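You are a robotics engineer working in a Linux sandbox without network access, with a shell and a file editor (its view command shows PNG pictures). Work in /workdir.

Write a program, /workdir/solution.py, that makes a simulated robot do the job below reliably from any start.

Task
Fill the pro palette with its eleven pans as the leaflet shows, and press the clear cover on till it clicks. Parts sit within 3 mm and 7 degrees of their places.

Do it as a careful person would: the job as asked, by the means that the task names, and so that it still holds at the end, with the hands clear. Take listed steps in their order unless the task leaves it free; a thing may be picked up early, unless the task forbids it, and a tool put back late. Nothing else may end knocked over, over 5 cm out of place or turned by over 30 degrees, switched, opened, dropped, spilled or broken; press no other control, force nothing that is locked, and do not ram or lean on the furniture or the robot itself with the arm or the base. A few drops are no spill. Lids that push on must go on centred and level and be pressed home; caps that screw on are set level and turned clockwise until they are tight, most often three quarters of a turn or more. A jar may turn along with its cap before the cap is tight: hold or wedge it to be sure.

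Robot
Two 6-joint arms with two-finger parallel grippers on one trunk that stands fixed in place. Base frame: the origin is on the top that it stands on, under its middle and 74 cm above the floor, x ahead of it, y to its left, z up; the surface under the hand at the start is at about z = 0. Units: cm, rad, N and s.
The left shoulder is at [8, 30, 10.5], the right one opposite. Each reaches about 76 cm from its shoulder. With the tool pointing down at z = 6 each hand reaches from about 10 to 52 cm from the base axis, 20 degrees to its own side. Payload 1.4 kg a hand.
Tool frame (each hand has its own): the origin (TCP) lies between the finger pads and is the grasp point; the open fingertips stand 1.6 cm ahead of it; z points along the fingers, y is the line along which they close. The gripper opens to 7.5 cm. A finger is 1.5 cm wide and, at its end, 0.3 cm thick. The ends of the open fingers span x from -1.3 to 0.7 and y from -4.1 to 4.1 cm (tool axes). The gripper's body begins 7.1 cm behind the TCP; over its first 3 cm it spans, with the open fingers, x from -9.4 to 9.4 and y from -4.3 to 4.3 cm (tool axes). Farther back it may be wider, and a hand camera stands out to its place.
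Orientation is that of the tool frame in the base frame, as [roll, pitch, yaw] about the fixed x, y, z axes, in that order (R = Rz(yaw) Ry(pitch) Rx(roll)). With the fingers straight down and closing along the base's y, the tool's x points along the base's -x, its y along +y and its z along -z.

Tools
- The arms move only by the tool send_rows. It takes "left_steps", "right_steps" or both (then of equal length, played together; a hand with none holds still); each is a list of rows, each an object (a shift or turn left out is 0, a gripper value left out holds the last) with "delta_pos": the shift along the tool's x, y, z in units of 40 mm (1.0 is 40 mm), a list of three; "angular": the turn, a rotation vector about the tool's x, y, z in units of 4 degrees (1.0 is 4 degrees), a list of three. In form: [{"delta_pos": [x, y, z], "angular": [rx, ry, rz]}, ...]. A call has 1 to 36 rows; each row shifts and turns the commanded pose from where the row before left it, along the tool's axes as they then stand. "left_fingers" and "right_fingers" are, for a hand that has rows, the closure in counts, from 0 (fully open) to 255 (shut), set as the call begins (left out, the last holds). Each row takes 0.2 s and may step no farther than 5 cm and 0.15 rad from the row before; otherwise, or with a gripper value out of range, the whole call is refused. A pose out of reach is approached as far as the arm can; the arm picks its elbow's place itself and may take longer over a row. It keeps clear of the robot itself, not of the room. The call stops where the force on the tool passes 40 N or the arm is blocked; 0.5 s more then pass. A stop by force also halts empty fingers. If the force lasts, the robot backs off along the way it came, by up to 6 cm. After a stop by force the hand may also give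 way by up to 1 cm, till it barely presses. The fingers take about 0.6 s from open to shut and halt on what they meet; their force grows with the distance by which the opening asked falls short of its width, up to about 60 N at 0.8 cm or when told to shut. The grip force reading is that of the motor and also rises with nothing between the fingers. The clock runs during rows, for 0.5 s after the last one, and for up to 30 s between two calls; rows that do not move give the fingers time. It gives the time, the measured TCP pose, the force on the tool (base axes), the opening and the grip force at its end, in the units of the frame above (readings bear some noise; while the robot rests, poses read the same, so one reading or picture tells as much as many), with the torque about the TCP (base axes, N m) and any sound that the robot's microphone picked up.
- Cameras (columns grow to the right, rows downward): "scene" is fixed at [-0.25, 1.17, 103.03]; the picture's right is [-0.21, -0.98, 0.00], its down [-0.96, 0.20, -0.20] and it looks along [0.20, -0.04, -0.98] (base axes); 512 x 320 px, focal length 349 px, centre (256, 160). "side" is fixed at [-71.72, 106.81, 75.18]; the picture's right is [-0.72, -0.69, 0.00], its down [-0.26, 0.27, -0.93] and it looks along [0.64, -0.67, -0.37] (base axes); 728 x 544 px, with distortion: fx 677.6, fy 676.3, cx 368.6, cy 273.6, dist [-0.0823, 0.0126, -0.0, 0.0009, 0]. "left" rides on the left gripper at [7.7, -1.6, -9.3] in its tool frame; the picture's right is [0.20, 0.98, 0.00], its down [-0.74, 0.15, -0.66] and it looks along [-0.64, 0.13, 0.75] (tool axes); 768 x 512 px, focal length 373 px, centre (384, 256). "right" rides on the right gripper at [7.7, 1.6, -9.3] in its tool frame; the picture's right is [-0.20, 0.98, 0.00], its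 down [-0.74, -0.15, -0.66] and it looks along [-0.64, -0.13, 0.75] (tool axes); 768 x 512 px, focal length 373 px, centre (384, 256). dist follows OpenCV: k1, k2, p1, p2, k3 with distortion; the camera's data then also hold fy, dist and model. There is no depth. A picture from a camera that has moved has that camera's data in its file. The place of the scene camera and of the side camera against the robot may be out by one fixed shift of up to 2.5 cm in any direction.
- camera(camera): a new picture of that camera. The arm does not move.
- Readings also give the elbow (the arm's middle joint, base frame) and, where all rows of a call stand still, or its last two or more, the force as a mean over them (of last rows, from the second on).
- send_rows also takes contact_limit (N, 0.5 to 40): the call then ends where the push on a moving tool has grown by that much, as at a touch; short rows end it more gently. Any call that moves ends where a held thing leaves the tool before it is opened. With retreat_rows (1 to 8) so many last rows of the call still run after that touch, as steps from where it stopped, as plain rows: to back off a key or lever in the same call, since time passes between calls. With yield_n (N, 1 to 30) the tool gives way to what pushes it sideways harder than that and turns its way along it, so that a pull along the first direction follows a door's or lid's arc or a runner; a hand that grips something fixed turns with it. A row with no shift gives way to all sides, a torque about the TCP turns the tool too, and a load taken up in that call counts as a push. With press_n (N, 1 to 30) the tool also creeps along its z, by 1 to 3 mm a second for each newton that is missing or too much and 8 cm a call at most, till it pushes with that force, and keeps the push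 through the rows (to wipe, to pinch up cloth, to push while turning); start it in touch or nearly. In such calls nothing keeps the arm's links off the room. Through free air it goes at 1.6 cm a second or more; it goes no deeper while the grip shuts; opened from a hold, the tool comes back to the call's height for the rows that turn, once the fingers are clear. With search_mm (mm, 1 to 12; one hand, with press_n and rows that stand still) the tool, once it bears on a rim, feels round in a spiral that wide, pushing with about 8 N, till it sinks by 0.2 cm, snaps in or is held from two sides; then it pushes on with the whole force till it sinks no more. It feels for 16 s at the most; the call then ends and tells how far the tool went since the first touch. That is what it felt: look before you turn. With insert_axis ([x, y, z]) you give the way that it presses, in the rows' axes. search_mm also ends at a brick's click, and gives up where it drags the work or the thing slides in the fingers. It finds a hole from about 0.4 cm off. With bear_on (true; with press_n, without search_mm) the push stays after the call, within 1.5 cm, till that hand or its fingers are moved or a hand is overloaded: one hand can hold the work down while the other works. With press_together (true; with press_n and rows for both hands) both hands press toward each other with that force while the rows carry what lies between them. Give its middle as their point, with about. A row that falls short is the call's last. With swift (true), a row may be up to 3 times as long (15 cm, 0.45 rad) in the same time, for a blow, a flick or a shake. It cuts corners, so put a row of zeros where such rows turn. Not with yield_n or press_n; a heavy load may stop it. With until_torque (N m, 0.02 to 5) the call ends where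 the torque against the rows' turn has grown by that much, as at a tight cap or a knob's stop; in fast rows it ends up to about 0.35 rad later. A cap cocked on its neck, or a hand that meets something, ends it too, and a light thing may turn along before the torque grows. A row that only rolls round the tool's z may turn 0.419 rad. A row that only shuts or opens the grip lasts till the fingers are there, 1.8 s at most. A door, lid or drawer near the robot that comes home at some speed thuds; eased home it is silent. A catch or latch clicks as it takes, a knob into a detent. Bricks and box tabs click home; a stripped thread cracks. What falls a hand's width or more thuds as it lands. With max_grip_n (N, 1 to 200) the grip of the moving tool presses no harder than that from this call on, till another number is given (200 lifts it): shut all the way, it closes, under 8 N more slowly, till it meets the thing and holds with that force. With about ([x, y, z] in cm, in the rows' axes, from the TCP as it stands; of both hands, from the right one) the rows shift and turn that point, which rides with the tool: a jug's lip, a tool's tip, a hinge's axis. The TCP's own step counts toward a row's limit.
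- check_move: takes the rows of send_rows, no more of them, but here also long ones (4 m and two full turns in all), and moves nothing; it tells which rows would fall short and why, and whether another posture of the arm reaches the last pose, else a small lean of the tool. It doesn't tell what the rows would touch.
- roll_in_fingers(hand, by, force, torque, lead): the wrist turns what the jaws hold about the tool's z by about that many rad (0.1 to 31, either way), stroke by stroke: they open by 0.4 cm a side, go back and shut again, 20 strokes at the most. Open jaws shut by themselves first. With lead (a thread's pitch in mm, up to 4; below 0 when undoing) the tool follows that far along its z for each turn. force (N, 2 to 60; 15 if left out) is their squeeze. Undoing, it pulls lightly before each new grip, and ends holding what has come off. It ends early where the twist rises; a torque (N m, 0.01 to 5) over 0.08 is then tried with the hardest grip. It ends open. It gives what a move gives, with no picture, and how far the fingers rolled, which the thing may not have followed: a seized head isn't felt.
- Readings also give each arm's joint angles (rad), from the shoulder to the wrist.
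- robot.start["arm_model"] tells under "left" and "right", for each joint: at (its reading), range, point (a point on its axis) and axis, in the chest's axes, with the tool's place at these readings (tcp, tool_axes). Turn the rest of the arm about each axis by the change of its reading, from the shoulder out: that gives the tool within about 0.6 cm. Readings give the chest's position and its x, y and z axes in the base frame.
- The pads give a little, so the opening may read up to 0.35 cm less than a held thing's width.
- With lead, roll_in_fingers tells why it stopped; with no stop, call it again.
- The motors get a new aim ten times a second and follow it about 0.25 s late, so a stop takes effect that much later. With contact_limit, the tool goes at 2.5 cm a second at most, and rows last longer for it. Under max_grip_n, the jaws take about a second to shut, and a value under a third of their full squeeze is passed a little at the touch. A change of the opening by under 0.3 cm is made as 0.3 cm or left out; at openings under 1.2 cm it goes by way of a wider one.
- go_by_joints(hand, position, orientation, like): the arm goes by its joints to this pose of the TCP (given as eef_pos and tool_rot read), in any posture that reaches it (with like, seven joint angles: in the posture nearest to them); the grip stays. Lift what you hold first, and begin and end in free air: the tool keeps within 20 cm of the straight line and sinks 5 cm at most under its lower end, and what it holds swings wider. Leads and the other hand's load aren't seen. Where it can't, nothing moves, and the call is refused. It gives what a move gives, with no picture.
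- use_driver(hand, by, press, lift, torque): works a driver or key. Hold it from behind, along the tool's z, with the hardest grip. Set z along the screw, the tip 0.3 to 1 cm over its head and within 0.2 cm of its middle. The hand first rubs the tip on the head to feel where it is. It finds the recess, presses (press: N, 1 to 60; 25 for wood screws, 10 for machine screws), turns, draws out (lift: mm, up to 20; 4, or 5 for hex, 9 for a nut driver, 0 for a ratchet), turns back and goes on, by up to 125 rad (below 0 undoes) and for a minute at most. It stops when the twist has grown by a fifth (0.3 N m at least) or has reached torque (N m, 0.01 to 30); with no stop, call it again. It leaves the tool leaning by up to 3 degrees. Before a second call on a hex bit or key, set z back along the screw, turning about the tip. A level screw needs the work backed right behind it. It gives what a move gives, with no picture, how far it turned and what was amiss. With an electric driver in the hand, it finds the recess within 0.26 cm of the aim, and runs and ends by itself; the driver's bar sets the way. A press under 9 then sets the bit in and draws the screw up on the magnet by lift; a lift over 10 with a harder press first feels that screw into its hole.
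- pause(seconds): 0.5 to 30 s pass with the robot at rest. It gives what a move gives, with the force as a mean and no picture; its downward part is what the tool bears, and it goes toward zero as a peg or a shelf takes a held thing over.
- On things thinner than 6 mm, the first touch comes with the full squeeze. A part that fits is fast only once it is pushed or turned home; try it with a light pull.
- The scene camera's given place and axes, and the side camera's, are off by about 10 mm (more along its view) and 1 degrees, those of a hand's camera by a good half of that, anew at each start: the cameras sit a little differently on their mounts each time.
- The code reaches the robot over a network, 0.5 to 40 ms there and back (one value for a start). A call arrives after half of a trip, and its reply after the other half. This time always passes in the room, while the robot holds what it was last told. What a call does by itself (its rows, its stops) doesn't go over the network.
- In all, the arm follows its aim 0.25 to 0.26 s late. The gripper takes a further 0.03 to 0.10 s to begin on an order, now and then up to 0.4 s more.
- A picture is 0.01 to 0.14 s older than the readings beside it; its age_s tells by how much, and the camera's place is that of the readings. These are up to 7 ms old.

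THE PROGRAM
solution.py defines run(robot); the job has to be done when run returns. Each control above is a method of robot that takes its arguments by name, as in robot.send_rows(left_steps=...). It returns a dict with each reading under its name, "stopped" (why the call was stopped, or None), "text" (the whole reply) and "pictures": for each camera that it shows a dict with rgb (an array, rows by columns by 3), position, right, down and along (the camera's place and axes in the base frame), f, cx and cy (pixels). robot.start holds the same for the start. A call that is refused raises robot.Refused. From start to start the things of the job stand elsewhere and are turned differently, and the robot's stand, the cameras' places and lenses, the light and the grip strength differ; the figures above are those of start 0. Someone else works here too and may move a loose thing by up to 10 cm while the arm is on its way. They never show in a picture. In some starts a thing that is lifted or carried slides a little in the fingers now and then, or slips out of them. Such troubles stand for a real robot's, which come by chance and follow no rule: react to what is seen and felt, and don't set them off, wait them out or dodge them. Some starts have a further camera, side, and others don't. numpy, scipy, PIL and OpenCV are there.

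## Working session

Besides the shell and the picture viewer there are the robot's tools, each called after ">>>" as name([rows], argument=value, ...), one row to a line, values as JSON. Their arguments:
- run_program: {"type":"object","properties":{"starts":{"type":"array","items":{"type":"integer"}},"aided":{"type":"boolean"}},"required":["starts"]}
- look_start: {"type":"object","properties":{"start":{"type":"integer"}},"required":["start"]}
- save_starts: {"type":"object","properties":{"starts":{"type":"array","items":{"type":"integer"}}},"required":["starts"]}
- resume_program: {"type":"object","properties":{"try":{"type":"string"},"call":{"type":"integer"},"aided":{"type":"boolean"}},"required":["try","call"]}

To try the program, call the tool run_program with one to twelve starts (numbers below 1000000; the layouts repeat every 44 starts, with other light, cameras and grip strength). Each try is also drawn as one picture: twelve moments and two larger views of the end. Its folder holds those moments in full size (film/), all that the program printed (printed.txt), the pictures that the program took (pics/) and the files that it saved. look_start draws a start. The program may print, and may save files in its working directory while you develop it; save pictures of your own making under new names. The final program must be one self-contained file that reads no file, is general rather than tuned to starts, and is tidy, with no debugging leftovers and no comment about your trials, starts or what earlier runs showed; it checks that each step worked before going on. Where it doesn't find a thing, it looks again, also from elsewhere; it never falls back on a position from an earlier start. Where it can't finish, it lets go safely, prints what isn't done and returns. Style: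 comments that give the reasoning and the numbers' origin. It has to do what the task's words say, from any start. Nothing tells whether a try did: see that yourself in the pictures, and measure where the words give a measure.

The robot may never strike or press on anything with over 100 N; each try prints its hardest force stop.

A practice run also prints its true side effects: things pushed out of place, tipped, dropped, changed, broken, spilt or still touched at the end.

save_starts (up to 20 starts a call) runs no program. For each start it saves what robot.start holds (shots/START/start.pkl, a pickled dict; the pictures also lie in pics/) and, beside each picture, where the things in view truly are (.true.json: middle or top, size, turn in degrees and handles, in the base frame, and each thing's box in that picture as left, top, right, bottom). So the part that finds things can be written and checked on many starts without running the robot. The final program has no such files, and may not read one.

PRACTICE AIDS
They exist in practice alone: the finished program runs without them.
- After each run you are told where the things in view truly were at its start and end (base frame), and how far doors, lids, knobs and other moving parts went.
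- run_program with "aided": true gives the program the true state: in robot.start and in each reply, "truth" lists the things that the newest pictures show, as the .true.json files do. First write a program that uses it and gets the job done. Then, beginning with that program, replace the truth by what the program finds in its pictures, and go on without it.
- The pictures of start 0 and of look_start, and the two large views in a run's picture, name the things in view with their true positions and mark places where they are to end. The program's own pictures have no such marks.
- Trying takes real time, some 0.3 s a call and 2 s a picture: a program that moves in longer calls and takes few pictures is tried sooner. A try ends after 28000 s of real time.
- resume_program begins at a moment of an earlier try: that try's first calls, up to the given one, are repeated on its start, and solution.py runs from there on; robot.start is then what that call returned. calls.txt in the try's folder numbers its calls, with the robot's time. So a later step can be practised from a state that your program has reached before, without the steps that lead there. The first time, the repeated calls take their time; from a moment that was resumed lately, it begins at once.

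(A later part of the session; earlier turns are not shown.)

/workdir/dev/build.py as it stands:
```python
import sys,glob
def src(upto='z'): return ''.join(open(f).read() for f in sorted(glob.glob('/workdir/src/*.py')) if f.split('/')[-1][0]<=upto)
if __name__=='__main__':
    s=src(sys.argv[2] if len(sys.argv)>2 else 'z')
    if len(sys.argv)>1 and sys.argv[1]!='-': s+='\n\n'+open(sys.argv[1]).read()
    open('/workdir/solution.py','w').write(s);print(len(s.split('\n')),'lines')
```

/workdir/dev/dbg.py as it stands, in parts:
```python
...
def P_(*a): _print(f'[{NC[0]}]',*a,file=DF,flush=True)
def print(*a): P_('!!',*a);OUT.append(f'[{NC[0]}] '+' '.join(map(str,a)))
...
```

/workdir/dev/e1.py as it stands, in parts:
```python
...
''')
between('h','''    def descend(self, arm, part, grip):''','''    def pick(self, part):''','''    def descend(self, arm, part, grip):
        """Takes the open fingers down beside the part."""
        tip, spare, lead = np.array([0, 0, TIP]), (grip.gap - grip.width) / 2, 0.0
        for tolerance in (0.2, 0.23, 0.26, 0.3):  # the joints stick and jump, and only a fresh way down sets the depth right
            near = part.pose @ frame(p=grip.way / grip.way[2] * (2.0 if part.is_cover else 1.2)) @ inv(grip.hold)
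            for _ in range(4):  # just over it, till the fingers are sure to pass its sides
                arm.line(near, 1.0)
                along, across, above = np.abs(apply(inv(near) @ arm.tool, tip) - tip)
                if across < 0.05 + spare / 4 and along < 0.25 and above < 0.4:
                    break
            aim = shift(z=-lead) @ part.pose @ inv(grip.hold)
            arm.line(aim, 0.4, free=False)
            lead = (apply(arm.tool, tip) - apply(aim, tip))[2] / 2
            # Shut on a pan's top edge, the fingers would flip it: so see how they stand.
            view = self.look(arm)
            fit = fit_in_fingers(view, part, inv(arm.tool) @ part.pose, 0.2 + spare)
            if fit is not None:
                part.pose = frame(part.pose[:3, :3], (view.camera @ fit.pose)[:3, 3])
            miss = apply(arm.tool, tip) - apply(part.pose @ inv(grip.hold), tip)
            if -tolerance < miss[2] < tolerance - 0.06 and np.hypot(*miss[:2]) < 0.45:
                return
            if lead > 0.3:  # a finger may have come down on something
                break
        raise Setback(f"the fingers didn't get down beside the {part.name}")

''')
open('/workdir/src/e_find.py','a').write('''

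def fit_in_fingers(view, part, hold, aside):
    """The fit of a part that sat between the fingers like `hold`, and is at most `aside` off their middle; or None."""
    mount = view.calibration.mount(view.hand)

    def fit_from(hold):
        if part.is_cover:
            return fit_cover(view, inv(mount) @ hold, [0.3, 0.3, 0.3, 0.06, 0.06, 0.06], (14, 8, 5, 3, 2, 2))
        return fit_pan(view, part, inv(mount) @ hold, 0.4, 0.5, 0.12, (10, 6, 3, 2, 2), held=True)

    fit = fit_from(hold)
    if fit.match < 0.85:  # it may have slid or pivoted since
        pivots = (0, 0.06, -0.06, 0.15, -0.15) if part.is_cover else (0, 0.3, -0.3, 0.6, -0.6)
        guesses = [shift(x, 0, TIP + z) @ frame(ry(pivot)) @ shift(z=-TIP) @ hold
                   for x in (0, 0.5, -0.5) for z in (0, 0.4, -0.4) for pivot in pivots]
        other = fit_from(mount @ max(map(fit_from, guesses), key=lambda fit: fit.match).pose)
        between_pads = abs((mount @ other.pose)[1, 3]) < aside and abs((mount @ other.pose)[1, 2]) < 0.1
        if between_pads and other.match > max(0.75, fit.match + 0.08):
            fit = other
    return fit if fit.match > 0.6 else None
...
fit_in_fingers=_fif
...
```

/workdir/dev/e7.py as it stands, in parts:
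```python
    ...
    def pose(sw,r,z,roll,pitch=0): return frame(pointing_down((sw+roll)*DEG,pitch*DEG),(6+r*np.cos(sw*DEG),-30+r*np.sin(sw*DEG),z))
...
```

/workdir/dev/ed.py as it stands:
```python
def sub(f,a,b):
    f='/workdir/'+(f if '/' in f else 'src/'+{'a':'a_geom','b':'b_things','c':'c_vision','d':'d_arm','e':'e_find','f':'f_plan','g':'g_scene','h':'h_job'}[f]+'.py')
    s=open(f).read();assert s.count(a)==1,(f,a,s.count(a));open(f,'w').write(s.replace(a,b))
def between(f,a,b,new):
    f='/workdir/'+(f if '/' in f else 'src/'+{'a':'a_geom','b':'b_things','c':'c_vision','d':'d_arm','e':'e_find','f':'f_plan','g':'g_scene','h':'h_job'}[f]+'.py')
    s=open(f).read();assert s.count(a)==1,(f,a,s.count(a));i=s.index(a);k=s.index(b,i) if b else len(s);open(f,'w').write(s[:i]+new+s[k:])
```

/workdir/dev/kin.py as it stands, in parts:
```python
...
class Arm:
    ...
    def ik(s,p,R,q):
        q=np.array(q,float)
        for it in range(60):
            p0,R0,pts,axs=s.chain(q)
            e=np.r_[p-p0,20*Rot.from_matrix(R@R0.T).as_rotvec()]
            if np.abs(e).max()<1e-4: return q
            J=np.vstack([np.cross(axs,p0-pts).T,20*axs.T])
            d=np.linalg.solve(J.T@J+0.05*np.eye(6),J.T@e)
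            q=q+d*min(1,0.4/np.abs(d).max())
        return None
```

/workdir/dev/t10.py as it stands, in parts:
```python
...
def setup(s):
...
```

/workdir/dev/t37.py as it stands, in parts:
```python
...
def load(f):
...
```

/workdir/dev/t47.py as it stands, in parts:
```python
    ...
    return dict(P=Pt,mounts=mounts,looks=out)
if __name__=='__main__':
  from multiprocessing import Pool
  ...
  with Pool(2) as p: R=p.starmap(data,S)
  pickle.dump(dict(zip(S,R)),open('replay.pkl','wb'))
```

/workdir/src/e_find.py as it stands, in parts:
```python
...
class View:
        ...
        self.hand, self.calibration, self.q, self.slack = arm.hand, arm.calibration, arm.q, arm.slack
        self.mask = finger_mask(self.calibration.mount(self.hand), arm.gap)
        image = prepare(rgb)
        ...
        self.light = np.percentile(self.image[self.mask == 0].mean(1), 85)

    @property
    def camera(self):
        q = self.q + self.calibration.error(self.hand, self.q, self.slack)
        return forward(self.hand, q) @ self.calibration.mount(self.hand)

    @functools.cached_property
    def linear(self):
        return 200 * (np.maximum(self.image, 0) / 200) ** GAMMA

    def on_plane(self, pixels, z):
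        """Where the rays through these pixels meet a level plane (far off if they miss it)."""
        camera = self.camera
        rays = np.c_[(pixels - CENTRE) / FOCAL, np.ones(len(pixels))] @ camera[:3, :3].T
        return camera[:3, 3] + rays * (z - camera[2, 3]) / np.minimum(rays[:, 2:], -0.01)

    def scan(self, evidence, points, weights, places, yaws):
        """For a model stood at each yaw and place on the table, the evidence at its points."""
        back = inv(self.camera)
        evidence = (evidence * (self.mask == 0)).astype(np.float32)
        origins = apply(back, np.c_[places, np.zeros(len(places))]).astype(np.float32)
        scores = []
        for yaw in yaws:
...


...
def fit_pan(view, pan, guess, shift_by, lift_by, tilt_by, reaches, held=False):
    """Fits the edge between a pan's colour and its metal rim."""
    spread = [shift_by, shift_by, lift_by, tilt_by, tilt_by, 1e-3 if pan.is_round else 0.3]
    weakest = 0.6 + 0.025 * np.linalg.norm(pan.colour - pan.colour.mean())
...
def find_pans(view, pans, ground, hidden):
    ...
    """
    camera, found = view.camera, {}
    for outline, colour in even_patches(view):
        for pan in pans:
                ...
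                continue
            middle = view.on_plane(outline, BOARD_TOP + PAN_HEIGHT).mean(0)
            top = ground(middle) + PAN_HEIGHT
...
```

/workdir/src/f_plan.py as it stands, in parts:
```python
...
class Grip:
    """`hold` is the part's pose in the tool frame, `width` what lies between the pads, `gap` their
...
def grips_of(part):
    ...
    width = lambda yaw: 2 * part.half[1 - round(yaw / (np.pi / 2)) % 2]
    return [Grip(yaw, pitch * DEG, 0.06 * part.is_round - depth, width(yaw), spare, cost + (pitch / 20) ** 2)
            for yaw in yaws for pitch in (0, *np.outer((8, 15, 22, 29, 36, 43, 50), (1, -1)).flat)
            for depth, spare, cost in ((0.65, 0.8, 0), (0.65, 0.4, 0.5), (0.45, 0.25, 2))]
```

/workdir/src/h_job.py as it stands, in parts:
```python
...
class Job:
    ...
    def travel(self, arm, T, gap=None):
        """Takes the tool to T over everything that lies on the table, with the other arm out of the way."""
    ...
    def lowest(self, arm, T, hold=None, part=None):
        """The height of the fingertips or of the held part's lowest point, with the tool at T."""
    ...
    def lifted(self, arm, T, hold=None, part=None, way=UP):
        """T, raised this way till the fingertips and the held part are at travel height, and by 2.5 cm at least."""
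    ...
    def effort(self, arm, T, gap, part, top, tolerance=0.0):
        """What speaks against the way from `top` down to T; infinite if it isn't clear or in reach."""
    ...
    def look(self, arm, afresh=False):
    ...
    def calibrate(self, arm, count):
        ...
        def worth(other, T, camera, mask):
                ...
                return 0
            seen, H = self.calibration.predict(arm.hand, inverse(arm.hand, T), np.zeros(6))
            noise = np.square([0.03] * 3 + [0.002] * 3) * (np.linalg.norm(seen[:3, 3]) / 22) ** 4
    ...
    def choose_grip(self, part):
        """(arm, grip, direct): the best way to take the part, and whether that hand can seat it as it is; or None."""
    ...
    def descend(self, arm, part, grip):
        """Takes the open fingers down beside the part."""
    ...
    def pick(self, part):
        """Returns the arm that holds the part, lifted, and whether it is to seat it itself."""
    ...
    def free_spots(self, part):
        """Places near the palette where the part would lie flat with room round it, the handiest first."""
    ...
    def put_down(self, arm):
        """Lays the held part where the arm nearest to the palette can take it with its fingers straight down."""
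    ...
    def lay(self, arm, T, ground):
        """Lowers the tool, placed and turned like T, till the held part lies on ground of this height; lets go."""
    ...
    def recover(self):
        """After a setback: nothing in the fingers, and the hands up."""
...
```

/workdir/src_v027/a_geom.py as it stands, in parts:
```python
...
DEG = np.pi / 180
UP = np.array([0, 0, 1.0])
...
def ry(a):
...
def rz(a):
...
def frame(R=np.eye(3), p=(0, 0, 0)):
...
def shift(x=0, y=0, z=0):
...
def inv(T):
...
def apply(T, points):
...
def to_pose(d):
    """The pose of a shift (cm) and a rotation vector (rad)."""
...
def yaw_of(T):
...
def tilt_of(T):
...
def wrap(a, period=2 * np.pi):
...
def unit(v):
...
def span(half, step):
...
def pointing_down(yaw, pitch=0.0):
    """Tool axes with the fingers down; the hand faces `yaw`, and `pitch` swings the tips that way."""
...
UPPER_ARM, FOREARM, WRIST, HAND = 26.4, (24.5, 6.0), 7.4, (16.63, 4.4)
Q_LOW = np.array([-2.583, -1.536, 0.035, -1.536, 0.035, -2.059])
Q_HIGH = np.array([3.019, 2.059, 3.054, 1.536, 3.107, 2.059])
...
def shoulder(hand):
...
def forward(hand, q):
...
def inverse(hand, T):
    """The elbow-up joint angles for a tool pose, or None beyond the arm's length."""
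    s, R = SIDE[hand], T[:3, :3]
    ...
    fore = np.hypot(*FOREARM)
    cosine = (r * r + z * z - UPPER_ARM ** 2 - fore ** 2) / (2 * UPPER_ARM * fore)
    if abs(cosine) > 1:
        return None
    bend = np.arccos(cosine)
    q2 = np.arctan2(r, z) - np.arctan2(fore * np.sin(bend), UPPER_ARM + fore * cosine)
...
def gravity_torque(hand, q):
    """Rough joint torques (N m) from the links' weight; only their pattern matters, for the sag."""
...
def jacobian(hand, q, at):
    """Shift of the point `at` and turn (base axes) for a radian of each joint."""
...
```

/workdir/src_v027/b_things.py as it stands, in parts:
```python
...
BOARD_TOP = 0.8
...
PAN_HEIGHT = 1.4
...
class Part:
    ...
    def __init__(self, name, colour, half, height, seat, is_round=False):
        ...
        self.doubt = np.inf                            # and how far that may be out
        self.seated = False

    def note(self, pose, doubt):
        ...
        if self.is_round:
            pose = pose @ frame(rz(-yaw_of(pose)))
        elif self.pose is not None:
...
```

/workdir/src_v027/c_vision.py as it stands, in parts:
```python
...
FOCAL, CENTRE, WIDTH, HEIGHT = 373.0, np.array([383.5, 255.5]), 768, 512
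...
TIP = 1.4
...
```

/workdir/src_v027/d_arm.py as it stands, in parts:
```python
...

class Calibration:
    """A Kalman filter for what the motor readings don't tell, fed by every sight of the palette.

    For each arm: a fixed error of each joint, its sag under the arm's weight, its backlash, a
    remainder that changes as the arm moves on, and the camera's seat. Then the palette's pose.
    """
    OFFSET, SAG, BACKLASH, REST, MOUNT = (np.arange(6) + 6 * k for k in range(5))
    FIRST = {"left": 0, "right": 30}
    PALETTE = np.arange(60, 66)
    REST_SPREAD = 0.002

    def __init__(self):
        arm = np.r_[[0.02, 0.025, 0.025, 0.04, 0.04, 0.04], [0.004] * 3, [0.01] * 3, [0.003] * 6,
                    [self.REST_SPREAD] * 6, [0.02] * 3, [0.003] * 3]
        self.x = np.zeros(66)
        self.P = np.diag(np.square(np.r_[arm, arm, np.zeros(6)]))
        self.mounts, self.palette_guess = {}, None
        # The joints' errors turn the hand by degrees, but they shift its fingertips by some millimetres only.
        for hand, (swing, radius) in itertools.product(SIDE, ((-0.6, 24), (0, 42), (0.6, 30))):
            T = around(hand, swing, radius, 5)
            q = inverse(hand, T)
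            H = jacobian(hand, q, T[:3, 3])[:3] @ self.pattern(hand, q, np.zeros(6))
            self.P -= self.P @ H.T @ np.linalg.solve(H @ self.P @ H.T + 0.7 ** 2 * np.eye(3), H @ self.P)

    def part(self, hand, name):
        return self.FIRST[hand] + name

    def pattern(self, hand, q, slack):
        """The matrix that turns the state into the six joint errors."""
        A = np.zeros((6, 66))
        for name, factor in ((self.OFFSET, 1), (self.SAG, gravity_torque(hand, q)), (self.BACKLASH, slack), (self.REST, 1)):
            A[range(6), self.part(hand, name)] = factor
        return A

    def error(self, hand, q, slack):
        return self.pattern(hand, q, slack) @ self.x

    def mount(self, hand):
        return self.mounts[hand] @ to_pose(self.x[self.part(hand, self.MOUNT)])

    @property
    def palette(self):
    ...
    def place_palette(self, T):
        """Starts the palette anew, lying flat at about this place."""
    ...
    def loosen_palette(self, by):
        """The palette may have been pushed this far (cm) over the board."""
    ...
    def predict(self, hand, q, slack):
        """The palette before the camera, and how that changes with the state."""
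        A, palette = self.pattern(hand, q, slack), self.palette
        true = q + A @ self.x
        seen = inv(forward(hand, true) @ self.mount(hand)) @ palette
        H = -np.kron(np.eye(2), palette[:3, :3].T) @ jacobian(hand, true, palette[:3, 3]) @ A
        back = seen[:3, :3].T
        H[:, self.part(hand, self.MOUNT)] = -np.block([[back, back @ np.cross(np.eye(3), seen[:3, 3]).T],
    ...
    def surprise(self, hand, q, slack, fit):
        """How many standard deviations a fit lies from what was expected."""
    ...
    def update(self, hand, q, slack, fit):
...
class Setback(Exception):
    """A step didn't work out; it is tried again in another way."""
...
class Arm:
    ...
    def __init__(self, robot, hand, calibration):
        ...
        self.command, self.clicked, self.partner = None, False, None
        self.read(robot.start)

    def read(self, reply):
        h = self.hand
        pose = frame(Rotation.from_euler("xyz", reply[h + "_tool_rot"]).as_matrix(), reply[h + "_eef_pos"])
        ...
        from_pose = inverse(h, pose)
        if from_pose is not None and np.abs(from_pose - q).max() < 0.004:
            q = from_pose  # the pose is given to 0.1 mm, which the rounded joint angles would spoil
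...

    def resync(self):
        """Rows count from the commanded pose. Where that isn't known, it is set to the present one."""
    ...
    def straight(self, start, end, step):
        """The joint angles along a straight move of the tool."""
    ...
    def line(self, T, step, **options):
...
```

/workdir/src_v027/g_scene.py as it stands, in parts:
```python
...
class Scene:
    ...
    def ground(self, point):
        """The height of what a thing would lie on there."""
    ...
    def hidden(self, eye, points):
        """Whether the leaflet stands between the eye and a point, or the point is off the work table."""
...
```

```bash
cd /workdir/dev; cp -r ../src ../src_v028; grep -n "inverse(\|\.error(\|\.reading(\|Calibration(" ../src/*.py; cat > e2.py <<'EOF'
from ed import *
sub('a','''    """The elbow-up joint angles for a tool pose, or None beyond the arm's length."""''','''    """The elbow-up joint angles for a tool pose; beyond the arm's length, those of the stretched arm."""''')
sub('a','''    cosine = (r * r + z * z - UPPER_ARM ** 2 - fore ** 2) / (2 * UPPER_ARM * fore)
    if abs(cosine) > 1:
        return None
''','''    cosine = np.clip((r * r + z * z - UPPER_ARM ** 2 - fore ** 2) / (2 * UPPER_ARM * fore), -1, 1)
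''')
between('d','class Calibration:','    def mount(self, hand):','''class Calibration:
    """A Kalman filter for what the motor readings don't tell, fed by every sight of the palette.

    For each arm: a fixed error of each joint, its sag under the arm's weight, its backlash, a
    remainder that changes as the arm moves on, the camera's seat, and a fixed shift of all the
    arm's readings. Then the palette's pose.
    """
    OFFSET, SAG, BACKLASH, REST, MOUNT, SHIFT = np.split(np.arange(33), range(6, 33, 6))
    FIRST = {"left": 0, "right": 33}
    PALETTE = np.arange(66, 72)
    REST_SPREAD = 0.002

    def __init__(self):
        # The hands are 2 to 6 degrees from where they are read, and that sits in the three wrist joints.
        arm = np.r_[[0.008, 0.01, 0.02, 0.045, 0.04, 0.04], [0.003] * 3, [0.006] * 3, [0.003] * 6,
                    [self.REST_SPREAD] * 6, [0.02] * 3, [0.003] * 3, [3.0] * 3]
        self.x = np.zeros(72)
        self.P = np.diag(np.square(np.r_[arm, arm, np.zeros(6)]))
        self.mounts, self.palette_guess = {}, None

    def anchor(self, hand, q):
        """Where an arm stands at first, the shift makes up for the joints' errors: its TCP is read to about 2 mm."""
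        H = self.motion(hand, q, np.zeros(6), forward(hand, q)[:3, 3])[:3]
        self.P -= self.P @ H.T @ np.linalg.solve(H @ self.P @ H.T + 0.2 ** 2 * np.eye(3), H @ self.P)

    def part(self, hand, name):
        return self.FIRST[hand] + name

    def pattern(self, hand, q, slack):
        """The matrix that turns the state into the six joint errors."""
        A = np.zeros((6, len(self.x)))
        for name, factor in ((self.OFFSET, 1), (self.SAG, gravity_torque(hand, q)), (self.BACKLASH, slack), (self.REST, 1)):
            A[range(6), self.part(hand, name)] = factor
        return A

    def motion(self, hand, q, slack, at):
        """The matrix that turns a change of the state into the tool's turn and its shift at this point."""
        A, moved = self.pattern(hand, q, slack), self.part(hand, self.SHIFT)
        H = jacobian(hand, q + A @ self.x, at - self.x[moved]) @ A
        H[range(3), moved] = 1
        return H

    def tool(self, hand, q, slack):
        """Where the tool truly is at these readings."""
        return shift(*self.x[self.part(hand, self.SHIFT)]) @ forward(hand, q + self.pattern(hand, q, slack) @ self.x)

    def reading(self, hand, T):
        """The joints' readings when the tool truly is at T, leaving out the backlash."""
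        q = inverse(hand, shift(*-self.x[self.part(hand, self.SHIFT)]) @ T)
        return q - self.pattern(hand, q - self.x[self.part(hand, self.OFFSET)], np.zeros(6)) @ self.x

''')
sub('d','''        A, palette = self.pattern(hand, q, slack), self.palette
        true = q + A @ self.x
        seen = inv(forward(hand, true) @ self.mount(hand)) @ palette
        H = -np.kron(np.eye(2), palette[:3, :3].T) @ jacobian(hand, true, palette[:3, 3]) @ A
''','''        palette = self.palette
        seen = inv(self.tool(hand, q, slack) @ self.mount(hand)) @ palette
        H = -np.kron(np.eye(2), palette[:3, :3].T) @ self.motion(hand, q, slack, palette[:3, 3])
''')
sub('d','''        self.read(robot.start)

''','''        self.read(robot.start)
        calibration.anchor(hand, self.q)

''')
sub('d','if from_pose is not None and np.abs','if np.abs')
between('d','''    @property
    def joints(self):''','    def resync(self):','''    @property
    def tool(self):
        return self.calibration.tool(self.hand, self.q, self.slack)

    @property
    def joints(self):
        return inverse(self.hand, self.tool)

    def reading(self, joints):
        return self.calibration.reading(self.hand, forward(self.hand, joints))

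    def solve(self, T, margin=0.05):
        """The joint angles for a tool pose; None near a joint's end or with the elbow almost straight."""
        joints = inverse(self.hand, T)
        if joints[2] < 0.45 + 3 * margin:
            return None
        reading = self.calibration.reading(self.hand, T)
        in_range = (reading > Q_LOW + margin).all() and (reading < Q_HIGH - margin).all()
        return joints if in_range and reading[2] > 0.4 + 3 * margin else None

''')
sub('e','''        q = self.q + self.calibration.error(self.hand, self.q, self.slack)
        return forward(self.hand, q) @ self.calibration.mount(self.hand)''','''        return self.calibration.tool(self.hand, self.q, self.slack) @ self.calibration.mount(self.hand)''')
sub('h','self.calibration.predict(arm.hand, inverse(arm.hand, T), np.zeros(6))','self.calibration.predict(arm.hand, self.calibration.reading(arm.hand, T), np.zeros(6))')
EOF
python e2.py
cat > t48.py <<'EOF'
import sys,pickle,types,numpy as np,glob
def mod(d):
    g={};exec(''.join(open(f).read() for f in sorted(glob.glob(f'/workdir/{d}/[a-d]*.py'))),g);return types.SimpleNamespace(**g)
np.set_printoptions(precision=2,suppress=True,linewidth=170)
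R=pickle.load(open('replay.pkl','rb'));q0=np.array([.009,.44,1.328,1.384,1.56,.016])
def replay(M,D,setup=None):
    c=M.Calibration();c.mounts=D['mounts'];Q={'left':q0,'right':q0}
    if setup: setup(c)
    if hasattr(c,'anchor'):
        for h in Q: c.anchor(h,q0)
        tool=c.tool
    else: tool=lambda h,q,s:M.forward(h,q+c.error(h,q,s))
    corr=[];sur=[];pe=[];n=0;ge=[]
    for e in D['looks']:
        h=e['hand'];st=(h,e['q'],e['slack']);c.moved(h,e['q']-Q[h]);c.moved(h,np.zeros(6)+.01);Q[h]=e['q']
        if e['fit']:
            f=types.SimpleNamespace(**e['fit'])
            if c.palette_guess is None: c.place_palette(tool(*st)@c.mount(h)@f.pose)
            s=c.surprise(*st,f);b=M.inv(c.palette)@tool(*st)
            if s>7:
                if f.match<.8 or f.seen<200: continue
                c.loosen_palette(1.)
            c.update(*st,f);n+=1;a=M.inv(c.palette)@tool(*st)
            if n>8: corr.append(np.linalg.norm((a-b)[:3,3]))
            sur.append(s)
            if e['held'] and n%3==0: c.loosen_palette(.03)
        if n>=7:
            for p,t in e['pans']: pe.append(M.apply(tool(*st)@c.mount(h),p)-t)
    return np.array(corr),np.array(sur),np.array(pe),np.r_[(c.palette-D['P'])[:2,3],M.wrap(M.yaw_of(c.palette)-M.yaw_of(D['P']))*57.3]
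def ev(name,M,setup=None):
    o=[replay(M,D,setup) for D in R.values()];corr,sur,pe=(np.concatenate([x[i] for x in o if len(x[i])]) for i in range(3));g=np.array([x[3] for x in o])
    xy=np.hypot(*pe[:,:2].T)
    print(f'{name:14s} corr mean {corr.mean():.3f} p99 {np.percentile(corr,99):.2f} | surprise rms {np.sqrt((sur**2).mean()):.2f} >7: {(sur>7).sum()} | pan xy mean {xy.mean():.2f} p99 {np.percentile(xy,99):.2f} z {pe[:,2].mean():.2f}±{pe[:,2].std():.2f} p99 {np.percentile(abs(pe[:,2]),99):.2f} | palette',g.mean(0),g.std(0),abs(g).max(0))
if __name__=='__main__':
    ev('old',mod('src_v028'));ev('new',mod('src'))
EOF
time python t48.py
```

```text
../src/a_geom.py:154:def inverse(hand, T):
../src/d_arm.py:25:            q = inverse(hand, T)
../src/d_arm.py:133:        from_pose = inverse(h, pose)
../src/d_arm.py:144:        return self.q + self.calibration.error(self.hand, self.q, self.slack)
../src/d_arm.py:151:        return joints - self.calibration.error(self.hand, joints, np.zeros(6))
../src/d_arm.py:155:        joints = inverse(self.hand, T)
../src/d_arm.py:158:        reading = self.reading(joints)
../src/e_find.py:22:        q = self.q + self.calibration.error(self.hand, self.q, self.slack)
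../src/f_plan.py:99:            own = min(own, self.from_robot(*arm_balls(self.arm.hand, self.arm.reading(joints), self.in_tool)) - OWN_MARGIN)
../src/h_job.py:21:        self.robot, self.calibration = robot, Calibration()
../src/h_job.py:40:        balls = arm_balls(other.hand, inverse(other.hand, self.rest_pose(other)), tool_balls(other.hand, FULL_GAP))
../src/h_job.py:147:            if self.room(arm, tool_balls(arm.hand, FULL_GAP), []).clearance(inverse(arm.hand, T)) > 1.5:
../src/h_job.py:180:            seen, H = self.calibration.predict(arm.hand, inverse(arm.hand, T), np.zeros(6))
../src/h_job.py:485:            joints = inverse(arm.hand, aim(SEAT_DEPTH - 0.05))
old            corr mean 0.090 p99 0.39 | surprise rms 2.78 >7: 19 | pan xy mean 0.91 p99 2.51 z -0.04±0.20 p99 0.61 | palette [-0.06  0.    0.13] [0.75 0.51 1.41] [1.94 1.08 3.21]
new            corr mean 0.080 p99 0.31 | surprise rms 2.60 >7: 10 | pan xy mean 0.18 p99 0.57 z -0.01±0.19 p99 0.57 | palette [-0.02 -0.02 -0.05] [0.08 0.12 0.2 ] [0.26 0.41 0.41]
real	0m10.938s
user	0m11.088s
sys	0m0.044s
```

```bash
cd /workdir/dev; cat > t49.py <<'EOF'
from t48 import *
M=mod('src')
def S(off=(.008,.01,.02,.045,.04,.04),sag=(.003,)*3+(.006,)*3,back=.003,mean=None,mount=(.02,.003),rest=.002,sh=3.):
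    def f(c):
        arm=np.r_[off,sag,[back]*6,[rest]*6,[mount[0]]*3,[mount[1]]*3,[sh]*3];c.P=np.diag(np.square(np.r_[arm,arm,np.zeros(6)]));c.REST_SPREAD=rest
        if mean is not None:
            for h in ('left','right'): c.x[c.part(h,c.SAG)]=mean
    return f
ev('base',M,S())
ev('off small',M,S(off=(.005,.005,.008,.045,.04,.04)))
ev('off big',M,S(off=(.02,.025,.025,.045,.04,.04)))
ev('sag small',M,S(sag=(.002,)*3+(.005,)*3))
ev('sag big',M,S(sag=(.005,)*3+(.01,)*3))
ev('back 2',M,S(back=.002));ev('back 5',M,S(back=.005))
ev('rest 1.4',M,S(rest=.0014));ev('rest 3',M,S(rest=.003))
ev('mount',M,S(mount=(.04,.005)))
ev('mount',M,S(mount=(.01,.002)))
# mean state at the end
X=[]
for D in R.values():
    keep=[];replay(M,D,lambda c:keep.append(c));c=keep[0]
    n={h:sum(1 for e in D['looks'] if e['hand']==h and e['fit']) for h in ('left','right')};h=max(n,key=n.get);X.append(c.x[c.FIRST[h]:][:33])
X=np.array(X)*1000;print(X.mean(0)[:30].reshape(5,6),X.mean(0)[30:]);print(X.std(0)[:30].reshape(5,6))
EOF
python t49.py
```

```text
base           corr mean 0.080 p99 0.31 | surprise rms 2.60 >7: 10 | pan xy mean 0.18 p99 0.57 z -0.01±0.19 p99 0.57 | palette [-0.02 -0.02 -0.05] [0.08 0.12 0.2 ] [0.26 0.41 0.41]
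off small      corr mean 0.080 p99 0.31 | surprise rms 2.61 >7: 10 | pan xy mean 0.19 p99 0.55 z -0.02±0.19 p99 0.56 | palette [-0.01 -0.02 -0.02] [0.1  0.13 0.24] [0.29 0.4  0.57]
off big        corr mean 0.081 p99 0.32 | surprise rms 2.59 >7: 9 | pan xy mean 0.18 p99 0.60 z -0.01±0.19 p99 0.57 | palette [-0.03 -0.02 -0.07] [0.07 0.11 0.19] [0.21 0.4  0.52]
sag small      corr mean 0.080 p99 0.31 | surprise rms 2.60 >7: 10 | pan xy mean 0.18 p99 0.57 z -0.01±0.19 p99 0.56 | palette [-0.01 -0.02 -0.05] [0.08 0.12 0.2 ] [0.25 0.41 0.41]
sag big        corr mean 0.080 p99 0.31 | surprise rms 2.59 >7: 9 | pan xy mean 0.18 p99 0.58 z -0.01±0.19 p99 0.57 | palette [-0.02 -0.02 -0.05] [0.08 0.12 0.2 ] [0.26 0.41 0.43]
back 2         corr mean 0.079 p99 0.30 | surprise rms 2.61 >7: 10 | pan xy mean 0.18 p99 0.56 z -0.01±0.19 p99 0.56 | palette [-0.02 -0.02 -0.05] [0.08 0.12 0.2 ] [0.26 0.41 0.41]
back 5         corr mean 0.081 p99 0.32 | surprise rms 2.59 >7: 10 | pan xy mean 0.19 p99 0.58 z -0.01±0.19 p99 0.57 | palette [-0.02 -0.02 -0.05] [0.08 0.12 0.2 ] [0.25 0.41 0.41]
rest 1.4       corr mean 0.075 p99 0.29 | surprise rms 3.04 >7: 22 | pan xy mean 0.18 p99 0.57 z -0.02±0.19 p99 0.56 | palette [-0.03 -0.02 -0.05] [0.09 0.13 0.19] [0.26 0.43 0.41]
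rest 3         corr mean 0.087 p99 0.35 | surprise rms 2.17 >7: 2 | pan xy mean 0.19 p99 0.58 z -0.01±0.19 p99 0.58 | palette [ 0.   -0.02 -0.04] [0.08 0.12 0.2 ] [0.22 0.39 0.42]
mount          corr mean 0.080 p99 0.31 | surprise rms 2.59 >7: 10 | pan xy mean 0.19 p99 0.58 z -0.01±0.19 p99 0.57 | palette [-0.02 -0.02 -0.05] [0.08 0.12 0.2 ] [0.25 0.41 0.42]
mount          corr mean 0.080 p99 0.31 | surprise rms 2.61 >7: 10 | pan xy mean 0.18 p99 0.56 z -0.02±0.19 p99 0.56 | palette [-0.01 -0.02 -0.04] [0.08 0.12 0.2 ] [0.26 0.41 0.41]
[[ -1.86   4.81  -0.54  -4.54  -3.32 -10.44]
 [  0.     0.54   0.7    5.84   1.37  -0.01]
 [ -2.66  -0.22  -0.11  -1.1   -1.54  -0.81]
 [ -0.21   0.41  -0.38   1.45   0.7    0.67]
 [ -3.75 -19.56 -12.48  -1.06   0.59   1.2 ]] [-35.76  17.55  65.52]
[[ 5.02  5.1   7.51 40.7  23.96 41.89]
 [ 0.    0.43  1.05  3.55  3.09  0.07]
 [ 0.35  0.3   0.39  0.43  0.31  0.27]
 [ 1.02  0.71  0.88  1.25  1.54  1.15]
 [ 4.52 12.25 12.3   1.22  1.    1.23]]
```

```bash
cd /workdir/dev; cat > e3.py <<'EOF'
from ed import *
between('e','''            middle = view.on_plane(outline, BOARD_TOP + PAN_HEIGHT).mean(0)''','''def fit_in_fingers(''','''            under = ground(view.on_plane(outline, BOARD_TOP + PAN_HEIGHT).mean(0))
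            (x, y), size, angle = cv2.minAreaRect(view.on_plane(outline, under + PAN_HEIGHT)[:, :2].astype(np.float32))
            middle = np.array([x, y, under + PAN_HEIGHT])
            distance = np.linalg.norm(middle - camera[:3, 3])
            if distance > 60 or hidden(camera[:3, 3], middle):
                continue
            # The patch lacks the blurred border, some 3 px wide.
            scale = (np.sort(size) + 6 * distance / FOCAL) / (2 * np.array(pan.half))
            if scale[0] > 0.45 and scale[1] > 0.6 and scale.max() < 1.8:
                guess = inv(camera) @ frame(rz((angle + 90 * (size[0] > size[1])) * DEG), middle)
                offer(pan, fit_lying_pan(view, pan, guess))
            if pan.handled and distance < 35 and 0.6 < scale.max() < 3:
                offer(pan, fit_standing_pan(view, pan, view.on_plane(outline, under + pan.half[0]).mean(0)))
    for pan in pans:
        if pan not in found and pan.pose is not None:  # at a slant, a leaning pan's patch doesn't show its size
            guess = inv(camera) @ pan.pose
            offer(pan, fit_pan(view, pan, guess, 0.5, 0.3, 0.03, reaches_for(guess)))
    return found


def reaches_for(guess):
    """Search distances (px) for a pan whose edge may be 4.5 mm from this guess."""
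    reach = int(np.clip(0.45 * FOCAL / max(guess[2, 3], 1), 4, 12))
    return reach, reach, (reach + 2) // 2, 2, 2


def fit_lying_pan(view, pan, guess):
    """Most pans lie flat, but one may lean on the board's edge or on the rim of a well."""
    reaches = reaches_for(guess)
    flat = fit_pan(view, pan, guess, 1, 0.4, 0.015, reaches)
    free = fit_pan(view, pan, flat.pose, 1, 0.5, 0.3, reaches[2:])
    if flat.match > 0.85 and (free.match < flat.match - 0.1 or tilt_of(view.camera @ free.pose) < 5 * DEG):
        return flat
    for way in np.arange(4) * np.pi / 2 if free.match < 0.9 else ():
        leaning = guess @ to_pose([0, 0, 0, 0.45 * np.cos(way), 0.45 * np.sin(way), 0])
        free = max(free, fit_pan(view, pan, leaning, 1, 0.5, 0.3, reaches), key=lambda fit: fit.match)
    return free if tilt_of(view.camera @ free.pose) < 55 * DEG else flat


def fit_standing_pan(view, pan, middle):
    """A pan that has slipped from the fingers may stand on its side, with the middle of its face here."""
    camera = view.camera
    towards = np.arctan2(*(camera[:3, 3] - middle)[1::-1])
    guesses = [inv(camera) @ frame(rz(towards + turn) @ ry(np.pi / 2), middle) for turn in span(75, 15) * DEG]
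    fits = [fit_pan(view, pan, guess, 0.4, 0.4, (0.2, 0.015), reaches_for(guess)) for guess in guesses]
    return max(fits, key=lambda fit: fit.match)


''')
sub('e','''    camera, found = view.camera, {}
    for outline''','''    def offer(pan, fit):
        if fit.match > (found[pan].match + 0.05 if pan in found else 0.8):
            found[pan] = fit

    camera, found = view.camera, {}
    for outline''')
sub('e','spread = [shift_by, shift_by, lift_by, tilt_by, tilt_by, 1e-3','spread = [shift_by, shift_by, lift_by, *np.broadcast_to(tilt_by, 2), 1e-3')
sub('b','''        self.seated = False
''','''        self.seated = self.handled = False
''')
sub('b','''            pose = pose @ frame(rz(-yaw_of(pose)))''','''            pose = to_pose(np.r_[pose[:3, 3], unit(np.cross(UP, pose[:3, 2])) * tilt_of(pose)])''')
sub('f','''    return [Grip(yaw, pitch * DEG, 0.06 * part.is_round - depth, width(yaw), spare, cost + (pitch / 20) ** 2)
            for yaw in yaws for pitch in (0, *np.outer((8, 15, 22, 29, 36, 43, 50), (1, -1)).flat)
''','''    # One that stands on its side is taken so that the hand can swing it most of the way back.
    pitches = (50, 57, 64, 71) if tilt_of(part.pose) > 55 * DEG else (0, 8, 15, 22, 29, 36, 43, 50)
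    return [Grip(yaw, pitch * DEG, 0.06 * part.is_round - depth, width(yaw), spare, cost + (pitch / 20) ** 2)
            for yaw in yaws for pitch in np.unique(np.outer(pitches, (1, -1)))
''')
between('h','''    def descend(self, arm, part, grip):''','''    def pick(self, part):''','''    def descend(self, arm, part, grip):
        """Takes the open fingers down beside the part."""
        tip, spare, lead = np.array([0, 0, TIP]), (grip.gap - grip.width) / 2, 0.0
        off = lambda T: (apply(arm.tool, tip) - apply(T, tip)) @ part.pose[:3, :3]
        part.handled = True
        for tolerance in (0.2, 0.23, 0.26, 0.3):  # the joints stick and jump, and only a fresh way down sets the depth right
            near = part.pose @ frame(p=grip.way / grip.way[2] * (2.0 if part.is_cover else 1.2)) @ inv(grip.hold)
            for _ in range(4):  # just over it, till the fingers are sure to pass its sides
                arm.line(near, 1.0)
                along, across, above = np.abs(apply(inv(near) @ arm.tool, tip) - tip)
                if across < 0.05 + spare / 4 and along < 0.25 and above < 0.4:
                    break
            aim = part.pose @ shift(z=-lead) @ inv(grip.hold)
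            arm.line(aim, 0.4, free=False)
            lead = off(aim)[2] / 2
            # Shut on a pan's top edge, the fingers could flip it: so see how they stand.
            view = self.look(arm)
            fit = fit_in_fingers(view, part, inv(arm.tool) @ part.pose, 0.2 + spare)
            if fit is not None:
                part.pose = frame(part.pose[:3, :3], (view.camera @ fit.pose)[:3, 3])
            miss = off(part.pose @ inv(grip.hold))
            if -tolerance < miss[2] < tolerance - 0.06 and np.hypot(*miss[:2]) < 0.45:
                return
            if lead > 0.3:  # a finger may have come down on something
                break
        raise Setback(f"the fingers didn't get down beside the {part.name}")

''')
EOF
python e3.py; cat t31.py | head -50; sed -n '/grip yellow/,+24p' ../runs/028_start156/dbg.txt | head -34; sed -n '/grip cover/,+12p' ../runs/028_start180/dbg.txt | head -24; sed -n '/grip purple/,+32p' ../runs/028_start162/dbg.txt | head -44
```

```text
# true/false pan detections in logged views
from rl import *
rows=[]
for s in map(int,sys.argv[2].split(',')):
    L=runlog2(int(sys.argv[1]),s)
    for i,e in enumerate(L):
        if e is None or e.get('held') or e['file'] is None or 'cal' not in e: continue
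        if i>22 and i%3: continue
        try: v,sc=view_of(e)
        except Exception as x: continue
        if not sc.has_palette: continue
        tr=dict(L[min(len(L)-1,max(i,14))]['truth']);tr.update(e['truth'])
        for p,f in find_pans(v,[p for p in sc.pans if not p.seated],sc.ground,sc.hidden).items():
            P=(v.camera@f.pose)[:3,3];t=tr.get(p.name)
            if not t: continue
            inner=project(apply(f.pose,p.outline(-.7)[0]));c=sample(v.image,inner[None])[0][visible(v.mask,inner)]
            rows.append((s,i,p.name[:6],np.linalg.norm(P[:2]-t['centre'][:2]),f.match,f.seen,np.median(c,0).mean()/v.light/(p.colour.mean()/190),np.linalg.norm(f.pose[:3,3]),spread_of(f),P.round(1),v.light,v.image[:400][cv2.erode(v.mask,np.ones((25,25),np.uint8))[:400]>0].mean()))
pickle.dump(rows,open(sys.argv[3],'wb'))
[205] grip yellow shadow pan at [25.  12.7  1.4] tilt 0 right pitch 0 gap 4.4 cost 0.0 direct cpu 18
[207] look 58 r [24.9 12.6  7.1]  - 
[211] look 59 r [25.  12.4  2. ]  - 
[211]       pre yellow shadow pan expect 0.84 seen 1.10 match 1.00 d [ 0.08 -0.02 -0.27] x 0.05 y 0.13 tilt 0.7
[215] look 60 r [24.8 12.4  2.2]  - 
[215]       pre yellow shadow pan expect 0.98 seen 0.88 match 1.00 d [-0.02 -0.02  0.09] x -0.17 y 0.16 tilt 0.4
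[221] look 61 r [25.  12.5  2.8]  - 
[221]       pre yellow shadow pan expect 0.30 seen 0.28 match 1.00 d [ 0.06 -0.01  0.02] x 0.04 y 0.04 tilt 0.8
[225] look 62 r [24.8 12.4  2.2]  - 
[225]       pre yellow shadow pan expect 0.87 seen 1.01 match 1.00 d [-0.03  0.03 -0.14] x -0.15 y 0.23 tilt 0.6
[225] !! Setback: the fingers didn't get down beside the yellow shadow pan
[227] grip yellow shadow pan at [25.  12.6  1.8] tilt 0 right pitch 0 gap 4.4 cost 0.0 direct cpu 19
[230] look 63 r [25.  13.   5.9]  - 
[235] look 64 r [24.7 12.4  2.4]  - 
[235]       pre yellow shadow pan expect 0.68 seen 0.70 match 1.00 d [ 0.08  0.1  -0.02] x 0.13 y -0.25 tilt 0.4
[236]       shut gap 2.66
[239] look 65 r [ 21.3 -28.9   7.7] pal 0.91/370 s2.8 corr 0.06 0.1 held d 0.06 0.7 depth 0.75 aside 0.20 up 3.44 tilt 0.4 turn 0.0
[241] look 66 r [ 21.5 -28.8   5.5] pal 0.91/329 s2.3 corr 0.04 0.2 held d 0.02 0.4 depth 0.77 aside 0.20 up 1.18 tilt 1.9 turn 0.0
[249]       trim 7 miss mm [ 0.2 -0.1] height 0.08
[250]       entered yellow shadow pan aside 0.07 up 0.09 stretch 1.000
[253] look 67 r [ 21.6 -28.7   7.1] pal 0.81/399 s1.8 corr 0.04 0.1 
[253]    home yellow shadow pan True 0.07 -0.04 1.1 0.0
[253] grip blue shadow pan at [7.2 3.8 1.4] tilt 0 right pitch -8 gap 4.4 cost 0.2 direct cpu 21
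[255] look 68 r [7.  4.1 7.2] pal 0.92/93 s5.1 corr 0.17 0.3 
[258] look 69 r [7.8 3.8 2.5]  - 
[286] grip cover at [ 34.7 -43.5   2.7] tilt 0 right pitch 0 gap 6.3 cost 0.0 direct cpu 25
[288] look 81 r [ 34.5 -44.    7.1]  - 
[291] look 82 r [ 34.7 -43.5   4.5]  - 
[291]       pre cover expect -0.37 seen -0.39 match 1.00 d [ 0.05 -0.12  0.02] x 0.09 y -0.21 tilt 0.8
[292]       shut gap 4.35
[293]     send_rows {} stopped in row 7 (right hand): the held thing left the tool; the commanded pose is now the measured one stopped in row 7 (right hand): the held thing left the tool; the commanded pose is now the measured one
[293] !! Setback: the cover slipped out
[295] look 83 r [ 25.3 -35.   13.1] pal 0.88/481 s7.2 corr 0.14 0.2 
[295] grip cover at [ 34.5 -43.4   2.8] tilt 0 right pitch 0 gap 3.4 cost 1.0 direct cpu 26
[297] look 84 r [ 34.6 -43.3   6.8]  - 
[300] look 85 r [ 34.6 -43.5   4.4]  - 
[300]       pre cover expect -0.31 seen -0.34 match 1.00 d [-0.01 -0.02  0.04] x 0.04 y -0.03 tilt 0.9
[301]       shut gap 1.57
[217] grip purple shadow pan at [26.9 10.5  2. ] tilt 0 left pitch 0 gap 4.4 cost 0.0 direct cpu 25
[219] look 64 l [26.7 10.5  6.9] pal 1.00/110 s2.3 corr 0.03 0.1 
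[222] look 65 l [26.3 10.7  3.2]  - 
[222]       pre purple shadow pan expect 0.58 seen 0.35 match 1.00 d [ 0.04 -0.01  0.23] x -0.11 y 0.04 tilt 0.4
[225] look 66 l [26.3 10.7  2.9]  - 
[225]       pre purple shadow pan expect 0.67 seen 0.73 match 1.00 d [ 0.06 -0.04 -0.05] x -0.04 y 0.04 tilt 0.8
[226]       shut gap 2.66
[229] look 67 l [ 16.2 -10.9   7.7] pal 0.92/304 s7.4 corr 0.30 0.4 held d 0.05 0.6 depth 0.71 aside 0.39 up 3.37 tilt 1.1 turn 0.0
[231] look 68 l [ 16.7 -10.7   5.1] pal 0.87/267 s5.6 corr 0.18 0.5 held d 0.01 0.2 depth 0.71 aside 0.36 up 0.74 tilt 0.8 turn 0.0
[242]       trim 7 miss mm [-0.4  0.3] height 0.25
[243]       entered purple shadow pan aside 0.13 up 0.62 stretch 1.000
[244] look 69 l [ 16.3 -10.5   5.1] pal 0.82/252 s5.9 corr 0.23 0.3 held d 0.01 0.5 depth 0.71 aside 0.30 up 0.75 tilt 0.6 turn 0.0
[247] look 70 l [ 16.3 -10.6   5. ] pal 0.84/261 s3.8 corr 0.10 0.3 held d 0.16 0.1 depth 0.70 aside 0.11 up 0.57 tilt 0.3 turn 0.0
[257]       trim 7 miss mm [-0.1  0.5] height 0.47
[258]       entered purple shadow pan aside 0.28 up 0.59 stretch 1.011
[259] look 71 l [ 16.1 -10.2   5.1] pal 0.81/248 s5.2 corr 0.15 0.3 held d 0.02 0.3 depth 0.69 aside 0.36 up 0.64 tilt 0.8 turn 0.0
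[262] look 72 l [ 16.3 -10.4   5.2] pal 0.91/268 s5.5 corr 0.12 0.0 held d 0.07 0.1 depth 0.68 aside 0.22 up 0.66 tilt 0.3 turn 0.0
[266]       trim 2 miss mm [-0.3 -0. ] height 0.64
[267]       entered purple shadow pan aside 0.32 up 0.47 stretch 1.016
[268] look 73 l [ 16.  -10.3   5. ] pal 0.90/250 s1.9 corr 0.03 0.1 held d 0.03 0.1 depth 0.71 aside 0.37 up 0.52 tilt 0.1 turn 0.0
[271] look 74 l [ 16.  -10.3   5.2] pal 0.90/261 s2.4 corr 0.09 0.2 held d 0.03 0.1 depth 0.71 aside 0.38 up 0.73 tilt 0.1 turn 0.0
[279]       trim 7 miss mm [-0.9  1.9] height 0.40
[280]       entered purple shadow pan aside 0.33 up 0.40 stretch 1.014
[281] look 75 l [ 16.1 -10.3   5.1] pal 0.82/248 s7.0 corr 0.26 0.2 held d 0.01 0.1 depth 0.70 aside 0.42 up 0.61 tilt 0.8 turn 0.0
[284] look 76 l [ 16.2 -10.5   5.2] pal 0.88/262 s4.1 corr 0.12 0.1 held d 0.05 0.2 depth 0.70 aside 0.15 up 0.65 tilt 0.3 turn 0.0
[293]       trim 7 miss mm [-0.1  1.2] height 0.22
[294]       entered purple shadow pan aside 0.40 up 0.28 stretch 1.017
[295] look 77 l [ 16.1 -10.3   4.8] pal 0.78/248 s8.5 - held d 0.00 0.1 depth 0.70 aside 0.40 up 0.28 tilt 0.7 turn 0.0
[296] !! Setback: the purple shadow pan didn't go into its seat
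[298] look 78 l [ 16.3 -10.1   8.5] pal 0.92/332 s1.9 corr 0.04 0.1 held d 0.01 0.1 depth 0.71 aside 0.60 up 4.03 tilt 0.5 turn 0.0
[300] look 79 l [15.3  2.1  7.7] pal 0.98/113 s5.4 corr 0.17 0.3 held d 0.01 0.2 depth 0.70 aside 12.81 up 3.22 tilt 0.6 turn 0.0
[304] grip purple shadow pan at [15.4  2.1  2.2] tilt 0 right pitch 0 gap 4.4 cost 0.0 direct cpu 27
[307] look 80 r [15.6  2.3  6.9]  - 
```

```bash
cd /workdir/dev; cat > e4.py <<'EOF'
from ed import *
between('e','''            if scale[0] > 0.45 and scale[1] > 0.6''','''    for pan in pans:
        if pan not in found and pan.pose''','''            guess = inv(camera) @ frame(rz((angle + 90 * (size[0] > size[1])) * DEG), middle)
            fits = [fit_lying_pan(view, pan, guess)] if scale[0] > 0.45 and scale[1] > 0.6 and scale.max() < 1.8 else []
            is_flat = any(fit.match > 0.8 and tilt_of(camera @ fit.pose) < 5 * DEG for fit in fits)
            if pan.handled and not is_flat and distance < 35 and 0.6 < scale.max() < 3:
                # An ellipse is the picture of two circles. One that stands upright is hardly so by chance: it goes first.
                fits = fit_standing_pan(view, pan, view.on_plane(outline, under + pan.half[0]).mean(0)) + fits
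            for fit in fits:
                offer(pan, fit)
''')
sub('e','''    """A pan that has slipped from the fingers may stand on its side, with the middle of its face here."""''','''    """A pan that has slipped from the fingers may stand on its side. Returns the fits of one whose face is about here."""''')
sub('e','''    return max(fits, key=lambda fit: fit.match)


def fit_in''','''    return [fit for fit in fits if abs(tilt_of(camera @ fit.pose) - np.pi / 2) < 6 * DEG]


def fit_in''')
sub('h','''        for tolerance in (0.2, 0.23, 0.26, 0.3):  # the joints stick and jump, and only a fresh way down sets the depth right
''','''        # The joints stick and jump, and only a fresh way down sets the depth right. Too deep is the lesser fault.
        for too_deep, too_shallow in ((0.22, 0.14), (0.3, 0.17), (0.38, 0.2), (0.45, 0.24)):
''')
sub('h','if -tolerance < miss[2] < tolerance - 0.06 and','if -too_deep < miss[2] < too_shallow and')
EOF
python e4.py
cat > stand.py <<'EOF'
# ---- test hook: stands some pans on their sides before they are installed
def _stand(s,part):
    global grips_of
    g0=grips_of;grips_of=lambda p:[g for g in g0(p) if abs(g.pitch-43*DEG)<.01 and g.width<3]
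    try:
        if s.choose_grip(part) is None: return
        arm,_=s.pick(part)
    finally: grips_of=g0
    s.look(arm)
    spots,room=s.free_spots(part);r=np.linalg.norm(spots[:,:2]-shoulder(arm.hand)[:2],axis=1);rng=np.random.default_rng(int(abs(arm.q[1])*1e6))
    for i in np.argsort(abs(r-26)-np.minimum(room,4)*2+rng.uniform(0,6,len(r)))[:60]:
        for yaw in rng.permutation(12)*np.pi/6:
            T=frame(pointing_down(yaw,-40*DEG),spots[i]);T=shift(z=spots[i][2]-1.4-s.lowest(arm,T,arm.hold,part))@T
            if s.effort(arm,shift(z=.2)@T,4,part,s.lifted(arm,T,arm.hold,part))<4:
                s.travel(arm,s.lifted(arm,T,arm.hold,part));s.lay(arm,T,spots[i][2]-1.4);part.doubt=np.inf;print('stood',part.name,spots[i].round(1));return
    s.put_down(arm)
def _install(s,part,_f=Job.install):
    if part.name[:4] in STAND:
        STAND.remove(part.name[:4])
        try:_stand(s,part)
        except Setback as e: print('stand failed',e);s.recover()
    _f(s,part);P_('truth',TRUTH.get(part.name))
Job.install=_install
STAND=['cont','pink','gree','yell']
EOF
cat dbg.py stand.py > dbgs.py; python build.py dbgs.py
```

```text
2128 lines
```

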